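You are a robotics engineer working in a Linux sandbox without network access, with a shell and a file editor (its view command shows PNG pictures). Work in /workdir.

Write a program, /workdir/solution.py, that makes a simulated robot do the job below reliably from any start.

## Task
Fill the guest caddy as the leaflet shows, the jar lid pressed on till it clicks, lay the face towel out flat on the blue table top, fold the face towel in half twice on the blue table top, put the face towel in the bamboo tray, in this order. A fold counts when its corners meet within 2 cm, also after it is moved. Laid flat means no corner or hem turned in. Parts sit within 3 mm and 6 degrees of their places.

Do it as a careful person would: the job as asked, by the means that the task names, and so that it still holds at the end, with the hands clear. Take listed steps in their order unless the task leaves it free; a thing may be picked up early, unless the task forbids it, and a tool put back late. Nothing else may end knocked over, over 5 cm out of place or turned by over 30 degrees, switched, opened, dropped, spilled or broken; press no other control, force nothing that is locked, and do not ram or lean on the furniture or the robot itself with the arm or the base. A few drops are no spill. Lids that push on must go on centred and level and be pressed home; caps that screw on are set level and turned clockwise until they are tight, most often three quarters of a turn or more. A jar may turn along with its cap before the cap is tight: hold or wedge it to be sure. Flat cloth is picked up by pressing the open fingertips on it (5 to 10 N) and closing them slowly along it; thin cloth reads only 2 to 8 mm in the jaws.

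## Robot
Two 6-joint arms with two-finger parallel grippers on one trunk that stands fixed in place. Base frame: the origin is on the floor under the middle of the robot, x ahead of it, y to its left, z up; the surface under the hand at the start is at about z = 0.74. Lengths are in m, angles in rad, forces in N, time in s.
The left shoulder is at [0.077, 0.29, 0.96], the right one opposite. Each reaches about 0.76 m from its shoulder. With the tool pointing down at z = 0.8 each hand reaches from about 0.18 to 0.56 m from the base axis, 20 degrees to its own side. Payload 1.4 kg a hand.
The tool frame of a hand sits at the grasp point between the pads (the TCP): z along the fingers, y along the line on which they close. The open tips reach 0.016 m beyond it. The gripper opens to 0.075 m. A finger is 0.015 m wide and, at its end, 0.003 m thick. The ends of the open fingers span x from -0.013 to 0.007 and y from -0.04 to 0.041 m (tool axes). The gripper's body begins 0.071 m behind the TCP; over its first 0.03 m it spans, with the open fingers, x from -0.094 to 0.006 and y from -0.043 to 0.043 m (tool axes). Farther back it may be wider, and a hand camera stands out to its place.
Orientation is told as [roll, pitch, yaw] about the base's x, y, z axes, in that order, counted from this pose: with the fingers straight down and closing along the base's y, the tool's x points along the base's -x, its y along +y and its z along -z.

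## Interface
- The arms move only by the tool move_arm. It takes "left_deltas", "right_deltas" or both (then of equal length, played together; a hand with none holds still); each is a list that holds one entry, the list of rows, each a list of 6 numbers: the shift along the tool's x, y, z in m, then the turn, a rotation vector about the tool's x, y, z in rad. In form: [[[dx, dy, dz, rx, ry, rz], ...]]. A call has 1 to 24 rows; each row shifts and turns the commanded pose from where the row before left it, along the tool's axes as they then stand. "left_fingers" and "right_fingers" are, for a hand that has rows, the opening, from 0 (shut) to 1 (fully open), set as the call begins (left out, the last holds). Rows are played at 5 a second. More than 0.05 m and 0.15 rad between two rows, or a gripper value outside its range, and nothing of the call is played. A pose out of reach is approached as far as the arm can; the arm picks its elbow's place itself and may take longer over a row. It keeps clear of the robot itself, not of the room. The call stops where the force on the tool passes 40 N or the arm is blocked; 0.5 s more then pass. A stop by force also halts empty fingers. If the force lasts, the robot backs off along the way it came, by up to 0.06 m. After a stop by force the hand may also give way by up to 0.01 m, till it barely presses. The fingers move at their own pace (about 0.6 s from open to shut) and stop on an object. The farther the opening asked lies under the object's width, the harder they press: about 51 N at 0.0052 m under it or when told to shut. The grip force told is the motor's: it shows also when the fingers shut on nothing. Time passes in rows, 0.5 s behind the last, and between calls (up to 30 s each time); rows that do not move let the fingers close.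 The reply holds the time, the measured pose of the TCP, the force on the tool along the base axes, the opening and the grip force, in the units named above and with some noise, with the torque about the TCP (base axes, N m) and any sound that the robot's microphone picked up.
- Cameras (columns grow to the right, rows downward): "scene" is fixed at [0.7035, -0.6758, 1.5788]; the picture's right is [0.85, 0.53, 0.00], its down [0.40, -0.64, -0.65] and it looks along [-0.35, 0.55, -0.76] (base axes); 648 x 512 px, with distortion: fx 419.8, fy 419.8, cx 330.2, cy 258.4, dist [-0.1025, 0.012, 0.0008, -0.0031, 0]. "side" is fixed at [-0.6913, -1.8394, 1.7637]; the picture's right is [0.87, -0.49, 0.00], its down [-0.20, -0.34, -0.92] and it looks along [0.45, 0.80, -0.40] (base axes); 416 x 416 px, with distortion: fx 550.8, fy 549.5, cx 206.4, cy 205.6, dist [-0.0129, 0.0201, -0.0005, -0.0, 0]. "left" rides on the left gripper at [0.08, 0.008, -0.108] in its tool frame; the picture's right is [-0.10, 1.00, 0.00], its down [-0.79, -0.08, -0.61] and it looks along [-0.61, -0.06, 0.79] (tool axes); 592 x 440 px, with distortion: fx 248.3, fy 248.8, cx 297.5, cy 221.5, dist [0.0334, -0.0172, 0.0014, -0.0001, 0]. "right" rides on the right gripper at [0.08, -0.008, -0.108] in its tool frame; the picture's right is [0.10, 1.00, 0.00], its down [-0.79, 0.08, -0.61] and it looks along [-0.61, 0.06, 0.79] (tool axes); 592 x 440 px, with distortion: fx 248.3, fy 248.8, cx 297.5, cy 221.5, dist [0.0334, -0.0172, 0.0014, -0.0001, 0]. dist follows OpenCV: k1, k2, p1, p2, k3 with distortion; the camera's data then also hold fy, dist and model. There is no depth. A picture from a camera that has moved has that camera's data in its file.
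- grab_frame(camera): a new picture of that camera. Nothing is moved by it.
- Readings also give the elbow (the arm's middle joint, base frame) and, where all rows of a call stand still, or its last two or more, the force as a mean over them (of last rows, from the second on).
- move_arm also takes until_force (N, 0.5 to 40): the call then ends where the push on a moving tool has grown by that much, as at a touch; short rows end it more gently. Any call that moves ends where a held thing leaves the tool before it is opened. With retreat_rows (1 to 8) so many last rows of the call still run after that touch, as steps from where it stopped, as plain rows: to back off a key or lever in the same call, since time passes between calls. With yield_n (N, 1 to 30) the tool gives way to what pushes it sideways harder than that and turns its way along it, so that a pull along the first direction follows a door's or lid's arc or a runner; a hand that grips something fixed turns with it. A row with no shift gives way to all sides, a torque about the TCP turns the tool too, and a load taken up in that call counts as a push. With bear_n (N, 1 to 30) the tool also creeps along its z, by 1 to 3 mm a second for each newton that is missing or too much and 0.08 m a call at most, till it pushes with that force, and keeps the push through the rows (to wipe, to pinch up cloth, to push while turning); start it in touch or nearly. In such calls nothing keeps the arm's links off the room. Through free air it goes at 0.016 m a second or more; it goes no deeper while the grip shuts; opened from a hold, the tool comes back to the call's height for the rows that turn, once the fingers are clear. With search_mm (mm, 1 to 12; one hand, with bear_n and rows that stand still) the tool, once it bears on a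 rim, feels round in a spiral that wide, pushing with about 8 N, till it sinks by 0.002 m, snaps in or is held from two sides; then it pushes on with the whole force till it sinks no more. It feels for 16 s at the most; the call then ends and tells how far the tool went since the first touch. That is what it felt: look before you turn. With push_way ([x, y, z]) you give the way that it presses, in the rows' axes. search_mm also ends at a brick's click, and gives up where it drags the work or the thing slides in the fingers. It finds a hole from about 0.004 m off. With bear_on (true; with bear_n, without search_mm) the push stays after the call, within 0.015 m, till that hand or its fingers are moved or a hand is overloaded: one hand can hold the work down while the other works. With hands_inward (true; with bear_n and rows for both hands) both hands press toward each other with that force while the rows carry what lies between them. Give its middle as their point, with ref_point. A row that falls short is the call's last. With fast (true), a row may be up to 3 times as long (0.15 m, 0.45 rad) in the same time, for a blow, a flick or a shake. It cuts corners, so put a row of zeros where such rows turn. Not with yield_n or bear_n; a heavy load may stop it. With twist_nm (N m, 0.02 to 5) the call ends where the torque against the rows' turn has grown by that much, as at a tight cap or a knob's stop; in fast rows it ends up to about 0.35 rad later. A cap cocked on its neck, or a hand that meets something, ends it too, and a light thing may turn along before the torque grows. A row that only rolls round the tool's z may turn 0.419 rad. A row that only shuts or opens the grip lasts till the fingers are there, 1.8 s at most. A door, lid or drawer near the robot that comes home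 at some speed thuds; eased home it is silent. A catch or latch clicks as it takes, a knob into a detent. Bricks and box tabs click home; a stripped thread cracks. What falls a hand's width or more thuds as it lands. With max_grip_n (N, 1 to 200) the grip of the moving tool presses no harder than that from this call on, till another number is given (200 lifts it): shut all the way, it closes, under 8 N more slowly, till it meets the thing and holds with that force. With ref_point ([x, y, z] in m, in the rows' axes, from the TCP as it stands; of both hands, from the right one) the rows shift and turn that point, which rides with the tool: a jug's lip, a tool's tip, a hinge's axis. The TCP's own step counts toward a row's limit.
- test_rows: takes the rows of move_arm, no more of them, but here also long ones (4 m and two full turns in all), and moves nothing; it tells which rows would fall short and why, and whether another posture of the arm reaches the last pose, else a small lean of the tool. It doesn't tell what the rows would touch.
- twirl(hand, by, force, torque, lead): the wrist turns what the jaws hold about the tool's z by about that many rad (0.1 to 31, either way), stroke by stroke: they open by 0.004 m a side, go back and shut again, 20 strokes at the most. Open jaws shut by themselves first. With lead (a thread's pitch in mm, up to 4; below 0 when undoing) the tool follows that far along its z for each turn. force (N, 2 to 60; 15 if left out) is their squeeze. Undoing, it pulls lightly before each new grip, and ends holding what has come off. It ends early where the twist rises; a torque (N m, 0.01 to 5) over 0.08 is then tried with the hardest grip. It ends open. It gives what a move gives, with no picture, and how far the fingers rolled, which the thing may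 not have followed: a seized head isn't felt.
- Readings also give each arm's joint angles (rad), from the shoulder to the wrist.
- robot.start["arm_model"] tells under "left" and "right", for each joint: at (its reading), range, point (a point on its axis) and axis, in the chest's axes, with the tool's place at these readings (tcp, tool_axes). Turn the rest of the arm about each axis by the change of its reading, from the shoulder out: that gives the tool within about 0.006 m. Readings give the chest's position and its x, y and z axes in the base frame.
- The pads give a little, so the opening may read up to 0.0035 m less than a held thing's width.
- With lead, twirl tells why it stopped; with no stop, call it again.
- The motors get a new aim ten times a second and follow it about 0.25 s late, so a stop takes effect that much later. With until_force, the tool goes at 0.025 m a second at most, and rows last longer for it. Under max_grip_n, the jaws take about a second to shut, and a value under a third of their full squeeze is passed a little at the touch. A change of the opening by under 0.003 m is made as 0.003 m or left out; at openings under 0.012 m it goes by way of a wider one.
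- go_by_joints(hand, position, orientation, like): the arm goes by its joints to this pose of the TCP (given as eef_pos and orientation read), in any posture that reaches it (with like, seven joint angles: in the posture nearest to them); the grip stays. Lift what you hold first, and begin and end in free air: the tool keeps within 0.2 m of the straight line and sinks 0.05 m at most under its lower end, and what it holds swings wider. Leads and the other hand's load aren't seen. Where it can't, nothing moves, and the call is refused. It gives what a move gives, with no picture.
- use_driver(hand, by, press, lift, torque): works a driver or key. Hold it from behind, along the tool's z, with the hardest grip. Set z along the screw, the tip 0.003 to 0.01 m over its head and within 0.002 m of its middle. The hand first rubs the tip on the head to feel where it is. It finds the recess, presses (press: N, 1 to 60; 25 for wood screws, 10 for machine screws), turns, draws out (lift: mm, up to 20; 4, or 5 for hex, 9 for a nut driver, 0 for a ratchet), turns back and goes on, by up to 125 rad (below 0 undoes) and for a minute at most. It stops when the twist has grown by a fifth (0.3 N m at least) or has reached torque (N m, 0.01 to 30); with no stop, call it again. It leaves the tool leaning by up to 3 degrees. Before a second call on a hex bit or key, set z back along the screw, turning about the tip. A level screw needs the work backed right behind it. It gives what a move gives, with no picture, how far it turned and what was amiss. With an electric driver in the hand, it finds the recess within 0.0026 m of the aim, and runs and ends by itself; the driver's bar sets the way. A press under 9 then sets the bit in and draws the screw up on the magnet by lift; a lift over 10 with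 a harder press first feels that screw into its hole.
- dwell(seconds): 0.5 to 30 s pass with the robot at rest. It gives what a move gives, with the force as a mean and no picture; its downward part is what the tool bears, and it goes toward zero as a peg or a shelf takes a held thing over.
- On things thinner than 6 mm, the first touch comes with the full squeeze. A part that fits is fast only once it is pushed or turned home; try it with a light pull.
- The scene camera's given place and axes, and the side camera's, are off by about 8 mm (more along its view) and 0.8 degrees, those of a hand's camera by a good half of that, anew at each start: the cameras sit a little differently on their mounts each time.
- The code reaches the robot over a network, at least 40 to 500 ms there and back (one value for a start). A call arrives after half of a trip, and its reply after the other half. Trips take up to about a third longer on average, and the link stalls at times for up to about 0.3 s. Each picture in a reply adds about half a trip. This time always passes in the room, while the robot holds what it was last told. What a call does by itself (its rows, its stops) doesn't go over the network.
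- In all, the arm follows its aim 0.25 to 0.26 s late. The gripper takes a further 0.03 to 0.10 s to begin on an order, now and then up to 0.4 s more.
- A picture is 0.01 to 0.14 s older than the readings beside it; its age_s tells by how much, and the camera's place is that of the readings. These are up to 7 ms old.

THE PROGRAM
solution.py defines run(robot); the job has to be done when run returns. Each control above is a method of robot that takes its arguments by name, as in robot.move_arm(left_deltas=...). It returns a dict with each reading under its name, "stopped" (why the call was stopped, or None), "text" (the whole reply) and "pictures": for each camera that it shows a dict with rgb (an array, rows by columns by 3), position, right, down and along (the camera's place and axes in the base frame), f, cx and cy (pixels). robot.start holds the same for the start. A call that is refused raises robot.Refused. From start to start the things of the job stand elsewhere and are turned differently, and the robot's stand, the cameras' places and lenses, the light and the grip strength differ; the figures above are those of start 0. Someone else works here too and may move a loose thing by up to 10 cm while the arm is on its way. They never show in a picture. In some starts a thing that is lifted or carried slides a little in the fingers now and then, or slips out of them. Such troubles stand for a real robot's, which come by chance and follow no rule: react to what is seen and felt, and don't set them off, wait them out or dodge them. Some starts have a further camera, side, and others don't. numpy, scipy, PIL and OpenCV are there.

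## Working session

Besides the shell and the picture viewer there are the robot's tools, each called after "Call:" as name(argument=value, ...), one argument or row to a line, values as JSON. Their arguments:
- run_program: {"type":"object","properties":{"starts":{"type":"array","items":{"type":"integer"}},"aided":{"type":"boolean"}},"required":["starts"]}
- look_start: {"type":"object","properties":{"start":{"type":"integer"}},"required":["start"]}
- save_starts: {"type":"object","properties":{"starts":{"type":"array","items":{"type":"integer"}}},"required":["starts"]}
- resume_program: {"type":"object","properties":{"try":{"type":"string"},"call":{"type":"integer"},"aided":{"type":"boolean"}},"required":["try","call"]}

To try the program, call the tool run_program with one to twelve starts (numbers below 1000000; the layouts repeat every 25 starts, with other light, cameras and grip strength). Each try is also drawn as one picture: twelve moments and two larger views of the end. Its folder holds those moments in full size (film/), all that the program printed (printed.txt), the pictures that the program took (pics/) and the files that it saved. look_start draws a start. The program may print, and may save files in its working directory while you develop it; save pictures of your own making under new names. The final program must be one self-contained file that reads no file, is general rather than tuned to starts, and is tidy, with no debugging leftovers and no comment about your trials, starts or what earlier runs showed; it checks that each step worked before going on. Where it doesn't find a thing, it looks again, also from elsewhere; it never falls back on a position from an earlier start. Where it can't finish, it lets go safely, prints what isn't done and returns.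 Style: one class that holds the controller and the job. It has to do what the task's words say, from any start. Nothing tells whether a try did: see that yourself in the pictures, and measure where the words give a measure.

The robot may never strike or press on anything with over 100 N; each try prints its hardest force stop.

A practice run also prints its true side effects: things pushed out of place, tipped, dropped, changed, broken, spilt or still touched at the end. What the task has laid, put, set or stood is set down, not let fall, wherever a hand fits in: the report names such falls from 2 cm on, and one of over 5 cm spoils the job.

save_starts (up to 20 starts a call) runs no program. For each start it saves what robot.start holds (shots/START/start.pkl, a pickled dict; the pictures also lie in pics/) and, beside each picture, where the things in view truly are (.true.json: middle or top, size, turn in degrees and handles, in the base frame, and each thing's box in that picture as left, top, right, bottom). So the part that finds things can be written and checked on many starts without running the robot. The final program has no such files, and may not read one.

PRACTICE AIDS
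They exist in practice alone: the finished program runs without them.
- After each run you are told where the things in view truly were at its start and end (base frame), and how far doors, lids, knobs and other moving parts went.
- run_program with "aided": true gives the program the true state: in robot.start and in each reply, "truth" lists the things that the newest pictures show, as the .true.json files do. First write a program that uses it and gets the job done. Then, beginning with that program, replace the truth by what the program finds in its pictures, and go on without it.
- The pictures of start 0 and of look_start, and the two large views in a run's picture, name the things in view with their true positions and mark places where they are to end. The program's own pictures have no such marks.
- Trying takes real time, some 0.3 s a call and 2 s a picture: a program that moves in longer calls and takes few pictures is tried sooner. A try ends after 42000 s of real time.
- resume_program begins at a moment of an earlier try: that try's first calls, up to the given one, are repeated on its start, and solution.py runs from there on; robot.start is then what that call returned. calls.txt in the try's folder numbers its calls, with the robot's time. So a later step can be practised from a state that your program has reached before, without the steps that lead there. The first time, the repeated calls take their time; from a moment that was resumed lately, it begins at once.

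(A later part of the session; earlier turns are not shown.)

```bash
cd /workdir/dev; python t_f3.py 048 049 052 053 | cut -c1-150
```

```text
48_31@89 z  0  0  8  0  L n128 f123 R n123 f129 drawn 20 20 19 19 j3.8,3.8 yaw  0.02 | end L b134 t141 R b127 t140  z  1  7  0  0 yaw 0.29 y   0   0 [
48_40@148 z  0  2  2  0  L n131 f126 R n127 f123 drawn 17 17 18 22 j3.9,3.9 yaw -0.01 | end L b126 t138 R b129 t136  z  0  7  0  0 yaw 0.27 y   3   6 
48_51@110 z  1  0  0  0  L n117 f104 R n124 f122 drawn 33 36 29 11 j3.7,3.4 yaw  0.00 | end L b148 t122 R b138 t148  z  7  5  4  4 yaw -0.07 y  15  11
48_6@74 z  0  0  3  0  L n125 f125 R n132 f121 drawn 20 19 21 20 j3.7,3.1 yaw  0.02 | end L b136 t145 R b144 t148  z  0  4  0  2 yaw 0.27 y   0   5 [1
48_76@75 z  4  0  1  0  L n130 f125 R n123 f125 drawn 16 25 28 15 j3.8,3.5 yaw -0.01 | end L b141 t146 R b141 t150  z  0  6  0  3 yaw 0.00 y   4   3 [
48_81@94 z  0  0  5  0  L n129 f124 R n127 f113 drawn 13 20 29 24 j4.0,3.7 yaw  0.06 | end L b127 t134 R b137 t148  z  0  5  0  0 yaw 0.21 y   4   3 [
49_38@255 z  6  0  3  0  L n127 f127 R n130 f121 drawn 17 19 14 22 j3.4,5.4 yaw  0.10 | end L b138 t143 R b134 t143  z  0  5  0  1 yaw 0.07 y   3   7 
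52_100@308 z  0  0  3  0  L n124 f130 R n101 f124 drawn 11 12 33 15 j4.2,4.2 yaw  0.05 | end L b  3 t258 R b  7 t234  z  0  0  1  0 yaw 0.10 y  -6  -3
52_100@352 z  0  0  3  0  L n128 f127 R n129 f127 drawn 16 21 10 20 j2.3,2.7 yaw -0.01 | end L b138 t145 R b140 t143  z  0  4  0  6 yaw 0.03 y  -1   0
52_101@270 z  0  0  2  0  L n128 f129 R n126 f123 drawn 17 18 25 21 j3.6,3.6 yaw -0.02 | end L b134 t146 R b133 t145  z  0  4  0  0 yaw -0.02 y   0   
52_122@205 z  0  0  6  0  L n126 f125 R n131 f123 drawn 15 20 14 20 j3.8,3.8 yaw -0.05 | end L b  8 t261 R b  8 t262  z  0  0  2  0 yaw -0.04 y   2   
52_122@252 z  0  0 10  0  L n126 f118 R n129 f122 drawn 18 28 10 21 j3.8,3.6 yaw  0.02 | end L b147 t141 R b137 t142  z  5  8  0  4 yaw -0.01 y   8   
53_126@124 z  0  2 14  1  L n122 f126 R n126 f125 drawn 25 18 17 21 j3.4,3.8 yaw -0.03 | end L b102 t141 R b105 t146  z  0  0  0  0 yaw -0.06 y   1  -
53_126@242 z  0  2 17  0  L n128 f121 R n123 f107 drawn 18 22 17 38 j2.8,3.4 yaw -0.02 | end L b 94 t132 R b101 t120  z  0  3  0  2 yaw -0.05 y -18 -1
53_126@388 z  4  0 11  0  L n131 f123 R n123 f103 drawn 16 23 27 36 j3.6,4.1 yaw -0.08 | end L b137 t145 R b147 t136  z  0  2  0  6 yaw -0.03 y -11 -1
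53_129@205 z  0  0  5  0  L n125 f117 R n132 f121 drawn 20 27 21 19 j4.2,3.5 yaw  0.05 | end L b143 t136 R b137 t142  z  5  8  0  4 yaw 0.30 y  10   7
53_129@412 z  7  0  9  0  L n125 f125 R n131 f122 drawn 20 23 18 19 j4.6,4.2 yaw -0.04 | end L b133 t137 R b141 t144  z  0  7  3  8 yaw 0.26 y   4   2
53_130@253 z  0  0  0  0  L n130 f124 R n123 f122 drawn 17 20 33 15 j3.7,3.4 yaw  0.03 | end L b126 t135 R b138 t143  z  0  6  0  3 yaw 0.14 y   4   5
53_130@394 z  0  0 -8  5  L n122 f124 R n137 f123 drawn 22 22 13 13 j3.7,2.2 yaw -0.17 | end L b132 t142 R b 73 t108  z  2  3  0 10 yaw 0.25 y -26 -35
53_131@152 z  0  0 13  0  L n130 f123 R n122 f107 drawn 21 20 25 35 j3.8,4.2 yaw  0.00 | end L b 94 t139 R b109 t135  z  0  0  0  0 yaw 0.25 y  -9 -10
53_131@305 z  3  0  0  0  L n128 f126 R n124 f103 drawn 21 17 26 40 j3.8,4.2 yaw  0.05 | end L b 93 t138 R b105 t131  z  0  0  0  0 yaw 0.25 y -10 -12
53_132@240 z  7  1  0  0  L n128 f106 R n129 f124 drawn 18 35 24 18 j4.1,3.9 yaw  0.05 | end L b153 t124 R b145 t146  z  0  7  0  6 yaw -0.05 y  14  1
53_133@219 z  2  0  5  0  L n127 f124 R n129 f120 drawn 25 23 20 17 j2.9,3.1 yaw -0.04 | end L b139 t141 R b136 t144  z  0  6  0  1 yaw 0.02 y   4   5
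53_133@395 z  2  0  8  1  L n126 f129 R n120 f128 drawn 24 16 28 15 j3.8,3.1 yaw -0.06 | end L b135 t143 R b139 t142  z  0  4  0  6 yaw 0.02 y   4   1
53_133@582 z  2  0  9  0  L n131 f125 R n124 f127 drawn 18 20 20 21 j3.4,3.8 yaw -0.02
53_140@88 z  2  0  3  0  L n124 f116 R n123 f128 drawn 22 29 28 14 j4.0,6.2 yaw  0.05 | end L b179 t179 R b124 t153  z  0  5  0  0 yaw 0.41 y  11   9 
53_140@199 z  0  0  0  0  L n126 f126 R n146 f100 drawn 17 19  8 42 j4.6,3.0 yaw  0.09 | end L b128 t140 R b149 t114  z  0  6  0  2 yaw 0.37 y -19 -20
53_140@430 z 13  0  0  0  L n126 f125 R n129 f119 drawn 14 22 15 17 j3.1,4.3 yaw  0.03 | end L b131 t138 R b139 t143  z  0  5  0  6 yaw 0.29 y  -3   0
53_142@454 z  1  4  0  0  L n129 f127 R n148 f100 drawn 20 20 11 32 j3.6,3.1 yaw -0.06 | end L b 96 t144 R b112 t114  z  0  0  0 11 yaw 0.12 y -10 -15
53_142@726 z  3  1  0  0  L n130 f120 R n126 f121 drawn 20 21 24 10 j3.4,3.1 yaw -0.10 | end L b136 t140 R b134 t139  z  1  7  1  5 yaw 0.07 y   3   1
53_143@344 z  4  0 14  0  L n123 f124 R n128 f123 drawn 30 16 15 18 j3.4,3.0 yaw -0.09 | end L b136 t141 R b131 t140  z  0  5  0  5 yaw 0.00 y   0   2
53_144@642 z  3  0  0  0  L n133 f122 R n148 f101 drawn  8 10  1 34 j3.4,3.8 yaw  0.09
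53_145@195 z  5  0  1  0  L n125 f130 R n123 f122 drawn 18 18 25 11 j4.0,3.4 yaw  0.02 | end L b133 t141 R b142 t141  z  0  5  0  6 yaw 0.15 y   0   0
53_145@340 z  6  4  1  3  L n128 f125 R n123 f112 drawn 11 17 27 29 j4.6,4.2 yaw -0.02 | end L b136 t142 R b144 t136  z  0  6  0  8 yaw 0.12 y -10 -11
53_145@517 z  4  0  0  0  L n130 f126 R n124 f123 drawn 16 18 31 17 j4.6,3.2 yaw  0.05 | end L b135 t142 R b125 t140  z  0  6  0  0 yaw 0.16 y   1   1
```

```bash
cd /workdir/dev; cat t_f2.py; python t_f2.py 047 048 049 052 053 | cut -c1-190 | awk 'length>90'
```

```text
# corners after each fold, in the towel's frame (x from crease to hems, y to the left), counted from the bottom right corner
import re,glob,ast,sys,numpy as np
def I(v): return '%3d,%3d'%tuple(np.round(v[:2]))
for d in sorted(sum((glob.glob('/workdir/runs/%s_start*'%r) for r in sys.argv[1:]),[])):
    s=d.split('/')[-1].replace('start','')[1:]; o=None; out=''; var=''
    for l in open(d+'/log.txt'):
        if 'VARIANT' in l: var+=' '+re.sub(r"[{}' ]",'',l.split('VARIANT')[1].split(' ',2)[2].strip())
        m=re.match(r'\[(\d+) \d+\] (\S+) (\[\[.*?\]\]) open (\S+) .*wide (\d+) \[(.*?)\] (.*)',l)
        if 'STEP f1' in l:
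            k=np.argsort(np.arctan2(*(c-c.mean(0))[:,1::-1].T)); o=np.roll(k,-np.argmin(c[k,:2]@[1,-1])); out=''
        if not m: continue
        c=np.array(ast.literal_eval(m[3]),float)
        if o is None: continue
        BL,BR,TR,TL=c[o]
        if m[2]=='f1.end' and np.linalg.norm(BL-TL)<60:
            u=(BL+TL-BR-TR)[:2]; u/=np.linalg.norm(u); R=np.array([[u[1],-u[0]],u]); out='%s@%s f1 L %s R %s'%(s,m[1],I(R@(TL-BL)[:2]),I(R@(TR-BR)[:2]))
        if m[2]=='f2.end' and out and int(m[5])<70:
            out+=' | f2 TR %s TL %s BL %s w%s'%(*[I(R@(p-BR)[:2]) for p in (TR,TL,BL)],m[5])
        if m[2]=='tray.end' and out and int(m[5])<70:
            out+=' | tray TR %s TL %s BL %s w%s'%(*[I((p-BR)[:2]) for p in (TR,TL,BL)],m[5])
        if m[2] in('tray.end','END') and out: print(out,var); out=''
47_15@110 f1 L  11, -1 R   3, -1 | f2 TR   3,  2 TL   2,  3 BL  -4, 16 w16 | tray TR  -6, -8 TL  -6, -9 BL   3, -6 w11  
47_31@99 f1 L  16,  0 R -17,  0 | f2 TR -18,  0 TL  -1,  1 BL -12, 21 w24 | tray TR   1, 15 TL  -2, -4 BL  11,  6 w19  
47_6@80 f1 L  16,  1 R   8,  4 | f2 TR   6,  4 TL  11,  4 BL  -1, 23 w23 | tray TR  -4, -6 TL   0,-15 BL  11, -3 w16  
47_76@140 f1 L  34, -9 R   7,-12 | f2 TR   7,-11 TL  12, -3 BL -47, 21 w64  depth:0.024,inside:0.018
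47_81@103 f1 L  13,  4 R   9,  5 | f2 TR   9,  6 TL   8,  7 BL  -3, 26 w26 | tray TR   1,-13 TL   7,-16 BL  23, -7 w24  depth:0.024,inside:0.018
48_31@113 f1 L   6,  0 R  14,  0 | f2 TR  14,  1 TL  12, -6 BL  10,  7 w14 | tray TR  -6,-12 TL  -8,-17 BL   5,-18 w19  2,1) drops:[(0.17,0.0,((0.16,0.14),(0.115,0.1)),0.42,((0.055,0.045),(0
48_40@172 f1 L  12,  4 R   8,  6  1,2) drops:[(0.17,0.0,((0.16,0.14),(0.115,0.1)),0.42,((0.055,0.045),(0.025,0.028),(0.005,0.018))),(0.21,0.0,((0.2,0.14),(0.14,0.11)),0.42,((0.06,0.05),(0.03
48_51@133 f1 L -26, 16 R  11, 11  2,1) drops:[(0.17,0.0,((0.16,0.14),(0.115,0.1)),0.42,((0.055,0.045),(0.025,0.028),(0.005,0.018))),(0.23,0.4,((0.21,0.135),(0.13,0.1)),0.6,((0.06,0.045),(0.0
48_6@98 f1 L   9,  0 R   5,  6 | f2 TR   5,  5 TL  10,  2 BL   2, 20 w20 | tray TR  -5, -5 TL  -6,-16 BL   8,-11 w17  0,2) drops:[(0.21,0.0,((0.2,0.14),(0.14,0.11)),0.42,((0.06,0.05),(0.03,0
48_76@98 f1 L   5,  5 R   8,  4 | f2 TR   9,  4 TL   8,  4 BL   4, 24 w24 | tray TR  -5, -8 TL  -4,-12 BL   8,-10 w13  1,2) drops:[(0.17,0.0,((0.16,0.14),(0.115,0.1)),0.42,((0.055,0.045),(0.
48_81@118 f1 L   7,  4 R  11,  3 | f2 TR  10,  5 TL   8, -5 BL   8, 14 w19 | tray TR  -5, -9 TL  -6,-13 BL  11,-18 w21  0,1) drops:[(0.23,0.4,((0.21,0.135),(0.13,0.1)),0.6,((0.06,0.045),(0.0
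49_38@263 f1 L   5,  4 R   8,  7 | f2 TR   7,  8 TL  -6,  3 BL  -4, 15 w16 | tray TR  -5,-11 TL  -6, -5 BL   4, -7 w12 
52_100@360 f1 L   7, -1 R   3,  0 | f2 TR   2,  0 TL   2, -2 BL  -5, 13 w17  opening:0.033,aside:0.0
52_101@278 f1 L  12,  0 R  13,  4 | f2 TR  13,  4 TL   1, -9 BL  -6, 10 w20 | tray TR  -4,-13 TL -12, -5 BL   0, -5 w14  opening:0.039,aside:0.015
52_122@260 f1 L  -6,  9 R   5,  7 | f2 TR   6,  8 TL -13, -5 BL   2, 16 w26 | tray TR  -3, -8 TL -13,  8 BL   5, -8 w24  opening:0.039,aside:0.03
53_130@400 f1 L  14,-24 R  41,-30 | f2 TR  40,-34 TL  65,  2 BL  58, -4 w65 | tray TR  48,-20 TL  62,  8 BL  58, -5 w63 
53_132@246 f1 L -29, 15 R   2, 11 | f2 TR   2, 11 TL -23, -7 BL   7, 14 w36 | tray TR   6,  9 TL -20, -4 BL  13, 14 w38 
53_142@460 f1 L  48,-10 R   3,-15 | f2 TR   4,-12 TL  17,-13 BL -13,  6 w36 | tray TR   4,-16 TL  19,-17 BL -17, -9 w37 
53_143@350 f1 L   5,  1 R   9,  3 | f2 TR   9,  4 TL   6,  2 BL   6, 20 w21 | tray TR  -7, -9 TL  -7, -9 BL   4, -9 w11 
```

```bash
cd /workdir/dev; cat > e1.py <<'EOF'
from ed import edit
edit('src/70_towel.py',
("(0.005 - 0.002 * SIDE[hand]) * away", "(0.001 + 0.001 * SIDE[hand]) * away"),
("along((0.18, 0.0)).values()", "along((0.235, 0.0)).values()"),
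("self.carry(along((0.17, 0.138), (0.118, 0.1)), leaning(0.55), 0.012)",
 "self.carry(along((0.225, 0.15), (0.155, 0.118), (0.118, 0.1)), leaning(0.55), 0.012)"),
("at(-0.011 * inward, 0.0)", "at(-0.007 * inward, 0.0)"))
EOF
python e1.py
cat > x23.py <<'EOF'
# lab: repeated scoops
import json
T_END = 760
def own(J, o): return tw(J)[o]
def low_pose(spot, inward, o, x, z=0.0):
    p, axes = pose_of(spot)
    return p + at(x * inward, z) + max(o, 0.004) / 2 * np.sign(spot.attitude[2]) * axes[:, 1], axes
def scoop2(J, spot, inward, layers, P, R, pics):
    hand, thickness = 'right', LAYER * layers
    J.sight({hand: spot}, partial(square_corner, z=TABLE + thickness / 2 + 0.002), OPENING)
    o, s, F = P['o'], P['s'], P['F']; m = o * np.cos(spot.attitude[2]) - s
    R['seen'] = im(spot.corners[0].xy); R['pitch'] = spot.attitude[1]; R['low'] = []
    def tell():
        p, ax = J.pose(hand); w = J.reading[hand + '_opening']; t = p + ax @ (TIP + [0, -np.sign(spot.attitude[2]) * w / 2, 0])
        R['low'].append(im([(t - spot.tip)[:2] @ inward, t[2] - TABLE, w]))
        if pics: J.robot.grab_frame(camera=hand); R.setdefault('pics', []).append(_T[1])
    J.press_on({hand: low_pose(spot, inward, o, -s)}, o, F, thickness + 0.004); tell()
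    zs = 0.8 * thickness - 0.002
    if P['mode'] == 'A': stages = [(0.0, m + P['d'], zs, 5)]
    if P['mode'] == 'Q': stages = [(0.0, m + P['d'], zs, 2)]
    if P['mode'] == 'B': stages = [(o, P['in'], 0.0, 4), (0.0, P['in'] + (m + s) / 2 + P['d'], zs, 3)]
    if P['mode'] == 'C': stages = [(k * o, m + P['d'] - k * (m + s + P['d']), 0.0, 3) for k in (0.7, 0.42)] + [(0.0, m + P['d'], zs, 3)]
    for w, x, z, rows in stages:
        q = reach(J.true_arm(hand), *low_pose(spot, inward, w, x, z))[0]
        way = q + J.give(hand, q, -F * UP) - J.aims[hand]
        stop = J.play({hand: J.aims[hand] + np.outer(np.r_[np.arange(1, rows + 1) / rows, [1.0] * (w == 0) * max(0, 4 - rows)], way)}, {hand: w}, max_grip_n=50.0); tell()
    R['jaws'] = [jaws(J)[1]]
    return J.tip(hand)[:2] - spot.corners[0].xy
def pick(rng, *v): return v[rng.integers(len(v))]
def draw(rng, layers):
    P = dict(mode=pick(rng, 'A', 'Q', 'B', 'B', 'C', 'C'), s=0.007, F=pick(rng, 4.0, 7.0), d=pick(rng, 0.002, 0.01))
    P['in'] = pick(rng, 0.006, 0.014, 0.022) if P['mode'] == 'B' else 0
    if layers == 2: P.update(o=pick(rng, 0.028, 0.036, 0.046), roll=pick(rng, 0.25, 0.33, 0.45), far=pick(rng, 0.03, 0.045, 0.06))
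    else: P.update(o=pick(rng, 0.044, 0.052, 0.062), roll=pick(rng, 0.45, 0.6, 0.75), far=pick(rng, 0.04, 0.055), d=pick(rng, -0.012, 0.0))
    return P
def frame(c):
    BL, BR, TR, TL = c[:, :2]; left = unit(BL + TL - BR - TR); return left, -turned_left(left)
def f2_trial(J, o, P, pics, real=False):
    hand = 'right'; c = own(J, o); left, ahead = frame(c); R = dict(kind='f2', call=_T[1], P=P, c=[im(c)], left=left.tolist())
    try:
        try: spot = J.edge_spot(c[[0, 3], :2].mean(0), -left, -ahead, P['far'], -P['roll'], P['o'])
        except Trouble: P['roll'] = 0.3; spot = J.edge_spot(c[[0, 3], :2].mean(0), -left, -ahead, P['far'], -P['roll'], P['o'])
        beside = (scoop2(J, spot, -left, 2, P, R, pics) @ ahead + 0.001) * ahead
        R['c'].append(im(own(J, o)))
        goal, start = Record(xy=c[1:3, :2].mean(0), inward=unit(left - ahead)), J.tip(hand)
        def arc(shares):
            end = at(goal.xy + beside + 0.007 * left, TABLE + 0.02)
            return [start + share * (end - start) + 0.095 * np.sin(np.pi * share) * UP for share in shares]
        def leaning(roll): return {hand: np.array([*spot.attitude[:2], roll])}
        put_roll = next((roll for roll in np.arange(0.85, 0.35, -0.1) if J.room(hand, tip_at(arc([1.0])[0], tool_axes(*leaning(roll)[hand])), 0.024, 0.0, J.solids()) > 0.003), 0.35)
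        def note(): R['c'].append(im(own(J, o))); R['jaws'].append(jaws(J)[1])
        if R['jaws'][0] > 3.0:
            J.carry({hand: arc(np.linspace(0.05, 0.25, 5))}, leaning(spot.attitude[2] / 3), 0.015); note()
            if R['jaws'][-1] > 2.9:
                J.carry({hand: arc(np.linspace(0.3, 0.5, 5))}, leaning(0.25), 0.015)
                goal.xy = square_corner(J.look(hand), goal, CLOTH + 0.003); R['half'] = _T[1]
                J.carry({hand: arc(np.linspace(0.55, 1.0, 10))}, leaning(put_roll), 0.012); note()
                if real:
                    J.let_slip({hand: -0.028 * left}, 0.024); note(); return
                J.carry({hand: arc(np.linspace(0.9, 0.3, 7))}, leaning(0.0), 0.022)
            back = c[[0, 3], :2].mean(0) + beside - 0.008 * left
            J.carry({hand: [at(back - 0.03 * left, TABLE + 0.04), at(back, TABLE + 0.014)]}, leaning(spot.attitude[2]), 0.015)
        J.let_slip({hand: (0.028 if R['jaws'][0] > 3.0 else 0.036) * left}, 0.024)
    finally: log('TRIAL', json.dumps(R))
def tray_trial(J, o, P, pics, left):
    hand = 'right'; c = own(J, o); ahead = -turned_left(left); R = dict(kind='tray', call=_T[1], P=P, c=[im(c)], left=left.tolist())
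    try:
        try: spot = J.edge_spot(c[:, :2].mean(0), left, -ahead, P['far'], P['roll'], P['o'])
        except Trouble: P['roll'] = 0.45; spot = J.edge_spot(c[:, :2].mean(0), left, -ahead, P['far'], P['roll'], P['o'])
        beside = (scoop2(J, spot, left, 4, P, R, pics) @ ahead) * ahead; tip = J.tip(hand)
        R['c'].append(im(own(J, o)))
        back = R['seen'] * np.array(0.001) + beside + 0.012 * left
        if R['jaws'][0] > 7.0:
            J.carry({hand: [tip + at(0.02 * left, 0.06), tip + at(0.05 * left, 0.1)]}, {hand: spot.attitude * [1, 1, 0.7]}, 0.015)
            R['c'].append(im(own(J, o))); R['jaws'].append(jaws(J)[1])
            J.carry({hand: [at(back + 0.035 * left, TABLE + 0.05), at(back, TABLE + 0.018)]}, {hand: spot.attitude}, 0.015)
        else:
            J.carry({hand: [at((back + tip[:2]) / 2, TABLE + 0.02), at(back, TABLE + 0.016)]}, {hand: spot.attitude}, 0.015)
        J.let_slip({hand: -0.026 * left})
    finally: log('TRIAL', json.dumps(R))
_pinch = GuestCaddyJob.pinch
def pinch(J, spots, finder=near_corner, *a):
    _pinch(J, spots, finder, *a)
    if STEP[0] == 'f1':
        for h in HANDS: J.look(h); log('RIDGE', h, [im(c.xy) for c in spots[h].corners], im(spots[h].tip))
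GuestCaddyJob.pinch = pinch
def main(robot):
    n = start_number(robot); LIMIT[0] = 100; rng = np.random.default_rng(n); J = towel_job(robot)
    trays = n in (226, 231, 215, 190); square = J.towel_place(); points = square + [0.04, 0.0]; count = 0; folded = False
    while _T[0] < T_END - 60:
        try:
            cloth = J.see_towel(points); points, flat = cloth.points[::20], neat_corners(cloth, 0)
            if flat is None:
                points = square = J.towel_place(); f, folded = folded, False
                (J.shake_open if f else J.spread_out)(cloth, square); continue
            c = tw(J); k = np.argsort(np.arctan2(*(c - c.mean(0))[:, 1::-1].T)); o = np.roll(k, -np.argmin(c[k, :2] @ [1, -1])); J.hems_tried = []
            points = J.fold_once(flat, square); J.see_towel(points, CLOTH + 0.003); STEP[0] = ''
            def good():
                c = own(J, o); return max(norm((c[0] - c[3])[:2]), norm((c[1] - c[2])[:2])) < 0.025 and norm((c[0] - c[1])[:2]) > 0.275 and J.robot.thing('face towel')['lies_open'] > 0.46
            while good() and _T[0] < T_END and not trays:
                f2_trial(J, o, draw(rng, 2), count < 5); count += 1
            if good() and trays:
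                left = frame(own(J, o))[0]
                f2_trial(J, o, dict(mode='A', s=0.006, F=7.0, d=0.004, o=0.036, roll=0.33, far=0.05), False, True); folded = True
                def wide(): c = own(J, o)[:, :2]; return norm(c[:, None] - c).max()
                if wide() < 0.04: J.see_towel(own(J, o)[:, :2].mean(0) + 0.15 * np.array([[0, 0], [-1, 0], [-1, 1], [0, 1]]), CLOTH + 0.008)
                while wide() < 0.04 and _T[0] < T_END:
                    tray_trial(J, o, draw(rng, 4), count < 5, left); count += 1
        except Trouble as e:
            log('TROUBLE', e); J.put_cloth_down(square)
    rel(J, 'END')
run = tapped(main)
EOF
cd ..; dev/build.sh dev/spy.py dev/xw.py dev/x23.py; cat dev/smoke.py
```

```text
2668 solution.py
import sys,os,pickle,cv2,numpy as np
D=pickle.load(open('/workdir/runs/%s/log.pkl'%(sys.argv[1] if len(sys.argv)>1 else '015_start1'),'rb'))
os.makedirs('/tmp/smoke_start1',exist_ok=True); os.chdir('/tmp/smoke_start1')
for n,kw,rr in D['calls']:
    for p in (rr.get('pictures') or {}).values(): p['rgb']=cv2.imdecode(p['rgb'],1)
class R:
    Refused=RuntimeError; start=D['start']; i=0; n=0
    def __getattr__(s,name):
        def call(**kw):
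            s.n+=1
            if s.n>int(sys.argv[2] if len(sys.argv)>2 else 45): raise SystemError('smoke done')
            j=next(j for j in range(s.i,len(D['calls'])) if D['calls'][j][0]==name and D['calls'][j][1].get('camera')==kw.get('camera'))
            if kw.get('camera')!='scene': s.i=j+1
            return D['calls'][j][2]
        return call
g={}; exec(compile(open('/workdir/solution.py').read(),'solution.py','exec'),g); g['run'](R())
print(os.popen('cut -c1-170 log.txt | grep -v "^  " | tail -12').read())
```

```bash
cd /workdir/dev; cat t_dry.py | cut -c1-240
```

```text
from t_flip import *
import traceback
def dry(J):
    "perfect kinematic tracking; notes leans and gaps"
    J.reading=dict(J.reading); J.notes=[]; J.gap=1; J.rows_n=0
    def play(aims,fingers=None,**o):
        for i in range(len(next(iter(aims.values())))):
            for h,a in aims.items(): J.aims[h]=np.array(a[i])
            J.gap=min(J.gap,arms_gap(J.arms,J.aims,.03)); J.rows_n+=1
        for h in aims:
            q=J.aims[h]; p,ax=forward(J.arms[h],q)[:2]
            J.reading[h+'_eef_pos']=p; J.reading[h+'_orientation']=Rotation.from_matrix(ax@DOWN).as_euler('xyz')
            full=np.array(J.reading[h+'_joint angles'],float); full[J.arms[h].used]=q; J.reading[h+'_joint angles']=full
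        for h,w in (fingers or {}).items(): J.reading[h+'_opening']=max(w,.004)
    J.play=play; J.holds_cloth=lambda *a:True; J.look=lambda h:Record(landmarks=['tray','caddy']); J.give=lambda h,q,f:np.zeros(6)
    al=J.aloft
    def aloft(h,tips,atts):
        r=al(h,tips,atts); lean=max(norm(rotvec(a@tool_axes(*t).T)) for (p,a),t in zip(r,atts))
        bad=sum(not J.reaches(h,p,opening=.01) for p in r)
        if lean>.05 or bad: J.notes.append('%s%d:%.1f%s'%(h[0],J.step,lean,'!%d'%bad if bad else ''))
        J.step+=1; return r
    J.aloft=aloft
    lp=J.let_slip
    def ls(o,*a): J.notes.append("[%s]"%" ".join("%.2f"%J.attitude(h)[2] for h in o)); return lp(o,*a)
    J.let_slip=ls
    sp=J.spot
    def spot(h,*a,**k):
        r=sp(h,*a,**k); J.notes.append('%s p%s'%(h[0],r and r.attitude[1])); return r
    J.spot=spot
import lib
LAG[:]=0
square_corner=lambda v,c,z=0:c.xy
GuestCaddyJob.scoop.__globals__['square_corner']=square_corner
if __name__=='__main__':
  for s in [int(a) for a in sys.argv[1:]] or [1,2,3,5,7,12,14,17,18,19,21,22]:
    J=full_job(s); dry(J); sq=J.towel_place(); pts=sq; print(s,'front %.3f'%J.table_front,'near',sq[0],sq[1])
    for f in (J.fold_once,J.fold_again,J.put_in_tray):
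        J.notes=[];J.step=0;J.gap=1;J.rows_n=0;t0=time.time()
        try: pts=f(pts,sq); pts=np.roll(pts,-np.argmin(pts@[1,-1]),0)
        except Trouble as e: J.notes.append('TROUBLE %s'%e)
        print('   ',f.__name__[:9],' '.join(J.notes),'gap %.3f rows %d cpu %.1f'%(J.gap,J.rows_n,time.time()-t0))
        if 'TROUBLE' in ''.join(J.notes): break
        J.park('left','right')
```

```bash
cd /workdir/dev; cat > t_lab.py <<'EOF'
# dry run of lab trial functions
from t_dry import *
import inspect
G=GuestCaddyJob.scoop.__globals__; _T=[0,0]; STEP=['',0]
def im(v): return (np.asarray(v) * 1000).round().astype(int).tolist()
def jaws(J): return [4.,8.]
def tapped(f): pass
exec(open(sys.argv[1]).read())
for s in (1,6,15):
    J=full_job(s); dry(J); J.robot=Record(grab_frame=lambda camera:None); sq=J.towel_place()
    half=GuestCaddyJob.fold_once.__get__(J); GuestCaddyJob.pinch=_pinch; J.step=0; half=J.fold_once(sq,sq); print(s,J.notes)
    tw=lambda J:np.array([at(half[i],.743) for i in (3,2,2,3)]); rng=np.random.default_rng(s); J.park('left','right')
    for k in range(4): J.notes=[]; J.rows_n=0; f2_trial(J,np.arange(4),draw(rng,2),True); print(J.notes,J.rows_n)
    left=frame(tw(J))[0]; tw=lambda J:np.array([at(half[2],.743)]*4)
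    for k in range(3): J.notes=[]; J.rows_n=0; tray_trial(J,np.arange(4),draw(rng,4),True,left); print(J.notes,J.rows_n)
EOF
python t_lab.py x23.py 2>&1 | sed 's/"c".*"pitch"/ pitch/' | cut -c1-260 | tail -46; cd ..; python dev/smoke.py 053_start126 40 | tail -5
```

```text
1 ['l p0.3', 'r p0.3', 'l2:0.3', 'r7:0.2', '[0.70 -0.50]']
TRIAL {"kind": "f2", "call": 0, "P": {"mode": "B", "s": 0.007, "F": 7.0, "d": 0.01, "in": 0.022, "o": 0.028, "roll": 0.25, "far": 0.06},  pitch: 0.0, "low": [[-7, 0, 28], [22, 0, 28], [46, 8, 4]], "pics": [0, 0, 0], "jaws": [8.0, 8.0, 8.0], "half": 0}
['r p0.0', '[-0.25]', 'r16:0.1'] 87
TRIAL {"kind": "f2", "call": 0, "P": {"mode": "C", "s": 0.007, "F": 4.0, "d": 0.002, "in": 0, "o": 0.046, "roll": 0.33, "far": 0.03},  pitch: 0.15, "low": [[-7, 0, 46], [7, 0, 32], [19, 0, 19], [39, 8, 4]], "pics": [0, 0, 0, 0], "jaws": [8.0, 8.0, 8.0], "half"
['r p0.15', '[-0.33]', 'r23:0.1'] 79
TRIAL {"kind": "f2", "call": 0, "P": {"mode": "C", "s": 0.007, "F": 4.0, "d": 0.002, "in": 0, "o": 0.036, "roll": 0.33, "far": 0.03},  pitch: 0.15, "low": [[-7, 0, 36], [4, 0, 25], [14, 0, 15], [29, 8, 4]], "pics": [0, 0, 0, 0], "jaws": [8.0, 8.0, 8.0], "half"
['r p0.15', '[-0.33]', 'r30:0.1'] 80
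TRIAL {"kind": "f2", "call": 0, "P": {"mode": "A", "s": 0.007, "F": 7.0, "d": 0.01, "in": 0, "o": 0.046, "roll": 0.33, "far": 0.06},  pitch: 0.15, "low": [[-7, 0, 46], [47, 8, 4]], "pics": [0, 0], "jaws": [8.0, 8.0, 8.0], "half": 0}
['r p0.15', '[-0.33]', 'r37:0.1'] 75
TRIAL {"kind": "tray", "call": 0, "P": {"mode": "Q", "s": 0.007, "F": 4.0, "d": -0.012, "in": 0, "o": 0.044, "roll": 0.45, "far": 0.04},  pitch: 0.0, "low": [[-7, 0, 44], [21, 17, 4]], "pics": [0, 0], "jaws": [8.0, 8.0]}
['r p0.0', '[0.45]'] 55
TRIAL {"kind": "tray", "call": 0, "P": {"mode": "C", "s": 0.007, "F": 4.0, "d": 0.0, "in": 0, "o": 0.052, "roll": 0.75, "far": 0.04},  pitch: 0.0, "low": [[-7, 0, 52], [4, 0, 36], [15, 0, 22], [31, 17, 4]], "pics": [0, 0, 0, 0], "jaws": [8.0, 8.0]}
['r p0.0', '[0.75]'] 58
TRIAL {"kind": "tray", "call": 0, "P": {"mode": "Q", "s": 0.007, "F": 4.0, "d": -0.012, "in": 0, "o": 0.044, "roll": 0.45, "far": 0.04},  pitch: 0.0, "low": [[-7, 0, 44], [21, 17, 4]], "pics": [0, 0], "jaws": [8.0, 8.0]}
['r p0.0', '[0.45]'] 52
6 ['l p0.3', 'r p0.3', 'r3:0.2', '[0.70 -0.70]', 'l8:0.1']
TRIAL {"kind": "f2", "call": 0, "P": {"mode": "B", "s": 0.007, "F": 7.0, "d": 0.01, "in": 0.014, "o": 0.046, "roll": 0.33, "far": 0.045},  pitch: 0.6, "low": [[-7, 0, 46], [14, 0, 46], [46, 8, 4]], "pics": [0, 0, 0], "jaws": [8.0, 8.0, 8.0], "half": 0}
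['r p0.6', '[-0.33]', 'r16:0.1'] 91
TRIAL {"kind": "f2", "call": 0, "P": {"mode": "B", "s": 0.007, "F": 4.0, "d": 0.01, "in": 0.006, "o": 0.036, "roll": 0.33, "far": 0.06},  pitch: 0.45, "low": [[-7, 0, 36], [6, 0, 36], [33, 8, 4]], "pics": [0, 0, 0], "jaws": [8.0, 8.0, 8.0], "half": 0}
['r p0.45', '[-0.33]', 'r23:0.2'] 78
TRIAL {"kind": "f2", "call": 0, "P": {"mode": "C", "s": 0.007, "F": 4.0, "d": 0.01, "in": 0, "o": 0.046, "roll": 0.33, "far": 0.03},  pitch: 0.6, "low": [[-7, 0, 46], [9, 0, 32], [24, 0, 19], [47, 8, 4]], "pics": [0, 0, 0, 0], "jaws": [8.0, 8.0, 8.0], "half": 
['r p0.6', '[-0.33]', 'r30:0.1'] 79
TRIAL {"kind": "f2", "call": 0, "P": {"mode": "B", "s": 0.007, "F": 4.0, "d": 0.01, "in": 0.022, "o": 0.046, "roll": 0.25, "far": 0.06},  pitch: 0.45, "low": [[-7, 0, 46], [22, 0, 46], [54, 8, 4]], "pics": [0, 0, 0], "jaws": [8.0, 8.0, 8.0], "half": 0}
['r p0.45', '[-0.25]', 'r37:0.1'] 78
TRIAL {"kind": "tray", "call": 0, "P": {"mode": "C", "s": 0.007, "F": 7.0, "d": -0.012, "in": 0, "o": 0.062, "roll": 0.75, "far": 0.04},  pitch: 0.15, "low": [[-7, 0, 62], [3, 0, 43], [12, 0, 26], [26, 17, 4]], "pics": [0, 0, 0, 0], "jaws": [8.0, 8.0]}
['r p0.15', '[0.75]'] 64
TRIAL {"kind": "tray", "call": 0, "P": {"mode": "Q", "s": 0.007, "F": 4.0, "d": 0.0, "in": 0, "o": 0.062, "roll": 0.75, "far": 0.04},  pitch: 0.15, "low": [[-7, 0, 62], [38, 17, 4]], "pics": [0, 0], "jaws": [8.0, 8.0]}
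['r p0.15', '[0.75]'] 55
TRIAL {"kind": "tray", "call": 0, "P": {"mode": "B", "s": 0.007, "F": 7.0, "d": 0.0, "in": 0.022, "o": 0.044, "roll": 0.6, "far": 0.04},  pitch: 0.15, "low": [[-7, 0, 44], [22, 0, 44], [40, 17, 4]], "pics": [0, 0, 0], "jaws": [8.0, 8.0]}
['r p0.15', '[0.60]'] 57
15 ['l pNone', 'l pNone', 'l pNone', 'l pNone', 'l pNone', 'l pNone', 'l pNone', 'l pNone', 'l p0.3', 'r p0.3', 'r3:0.2', '[0.70 -0.70]', 'l8:0.1']
TRIAL {"kind": "f2", "call": 0, "P": {"mode": "C", "s": 0.007, "F": 7.0, "d": 0.01, "in": 0, "o": 0.046, "roll": 0.25, "far": 0.045},  pitch: 0.45, "low": [[-7, 0, 46], [9, 0, 32], [25, 0, 19], [48, 8, 4]], "pics": [0, 0, 0, 0], "jaws": [8.0, 8.0, 8.0], "half"
['r p0.45', '[-0.25]', 'r16:0.1'] 94
TRIAL {"kind": "f2", "call": 0, "P": {"mode": "Q", "s": 0.007, "F": 4.0, "d": 0.002, "in": 0, "o": 0.036, "roll": 0.45, "far": 0.03},  pitch: 0.7, "low": [[-7, 0, 36], [27, 8, 4]], "pics": [0, 0], "jaws": [8.0, 8.0, 8.0], "half": 0}
['r p0.7', '[-0.45]', 'r23:0.1'] 75
TRIAL {"kind": "f2", "call": 0, "P": {"mode": "C", "s": 0.007, "F": 7.0, "d": 0.002, "in": 0, "o": 0.036, "roll": 0.45, "far": 0.045},  pitch: 0.6, "low": [[-7, 0, 36], [3, 0, 25], [13, 0, 15], [27, 8, 4]], "pics": [0, 0, 0, 0], "jaws": [8.0, 8.0, 8.0], "half"
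['r p0.6', '[-0.45]', 'r30:0.1'] 82
TRIAL {"kind": "f2", "call": 0, "P": {"mode": "Q", "s": 0.007, "F": 7.0, "d": 0.002, "in": 0, "o": 0.046, "roll": 0.25, "far": 0.06},  pitch: 0.45, "low": [[-7, 0, 46], [40, 8, 4]], "pics": [0, 0], "jaws": [8.0, 8.0, 8.0], "half": 0}
['r p0.45', '[-0.25]', 'r37:0.1'] 75
TRIAL {"kind": "tray", "call": 0, "P": {"mode": "A", "s": 0.007, "F": 7.0, "d": 0.0, "in": 0, "o": 0.062, "roll": 0.75, "far": 0.04},  pitch: 0.15, "low": [[-7, 0, 62], [38, 17, 4]], "pics": [0, 0], "jaws": [8.0, 8.0]}
['r p0.15', '[0.75]'] 59
TRIAL {"kind": "tray", "call": 0, "P": {"mode": "C", "s": 0.007, "F": 4.0, "d": 0.0, "in": 0, "o": 0.052, "roll": 0.45, "far": 0.04},  pitch: 0.15, "low": [[-7, 0, 52], [7, 0, 36], [20, 0, 22], [40, 17, 4]], "pics": [0, 0, 0, 0], "jaws": [8.0, 8.0]}
['r p0.15', '[0.45]'] 58
TRIAL {"kind": "tray", "call": 0, "P": {"mode": "B", "s": 0.007, "F": 7.0, "d": -0.012, "in": 0.006, "o": 0.044, "roll": 0.75, "far": 0.04},  pitch: 0.15, "low": [[-7, 0, 44], [6, 0, 44], [10, 17, 4]], "pics": [0, 0, 0], "jaws": [8.0, 8.0]}
['r p0.15', '[0.75]'] 55
[36 68] lay.end [[517, -138, 743], [390, -336, 743], [279, -267, 754], [325, 3, 755]] open 0.54 near [235, 131, 131, 238] wide 345 [29.5, 30.2] []
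[40 78] Traceback (most recent call last):
SystemError: smoke done
```

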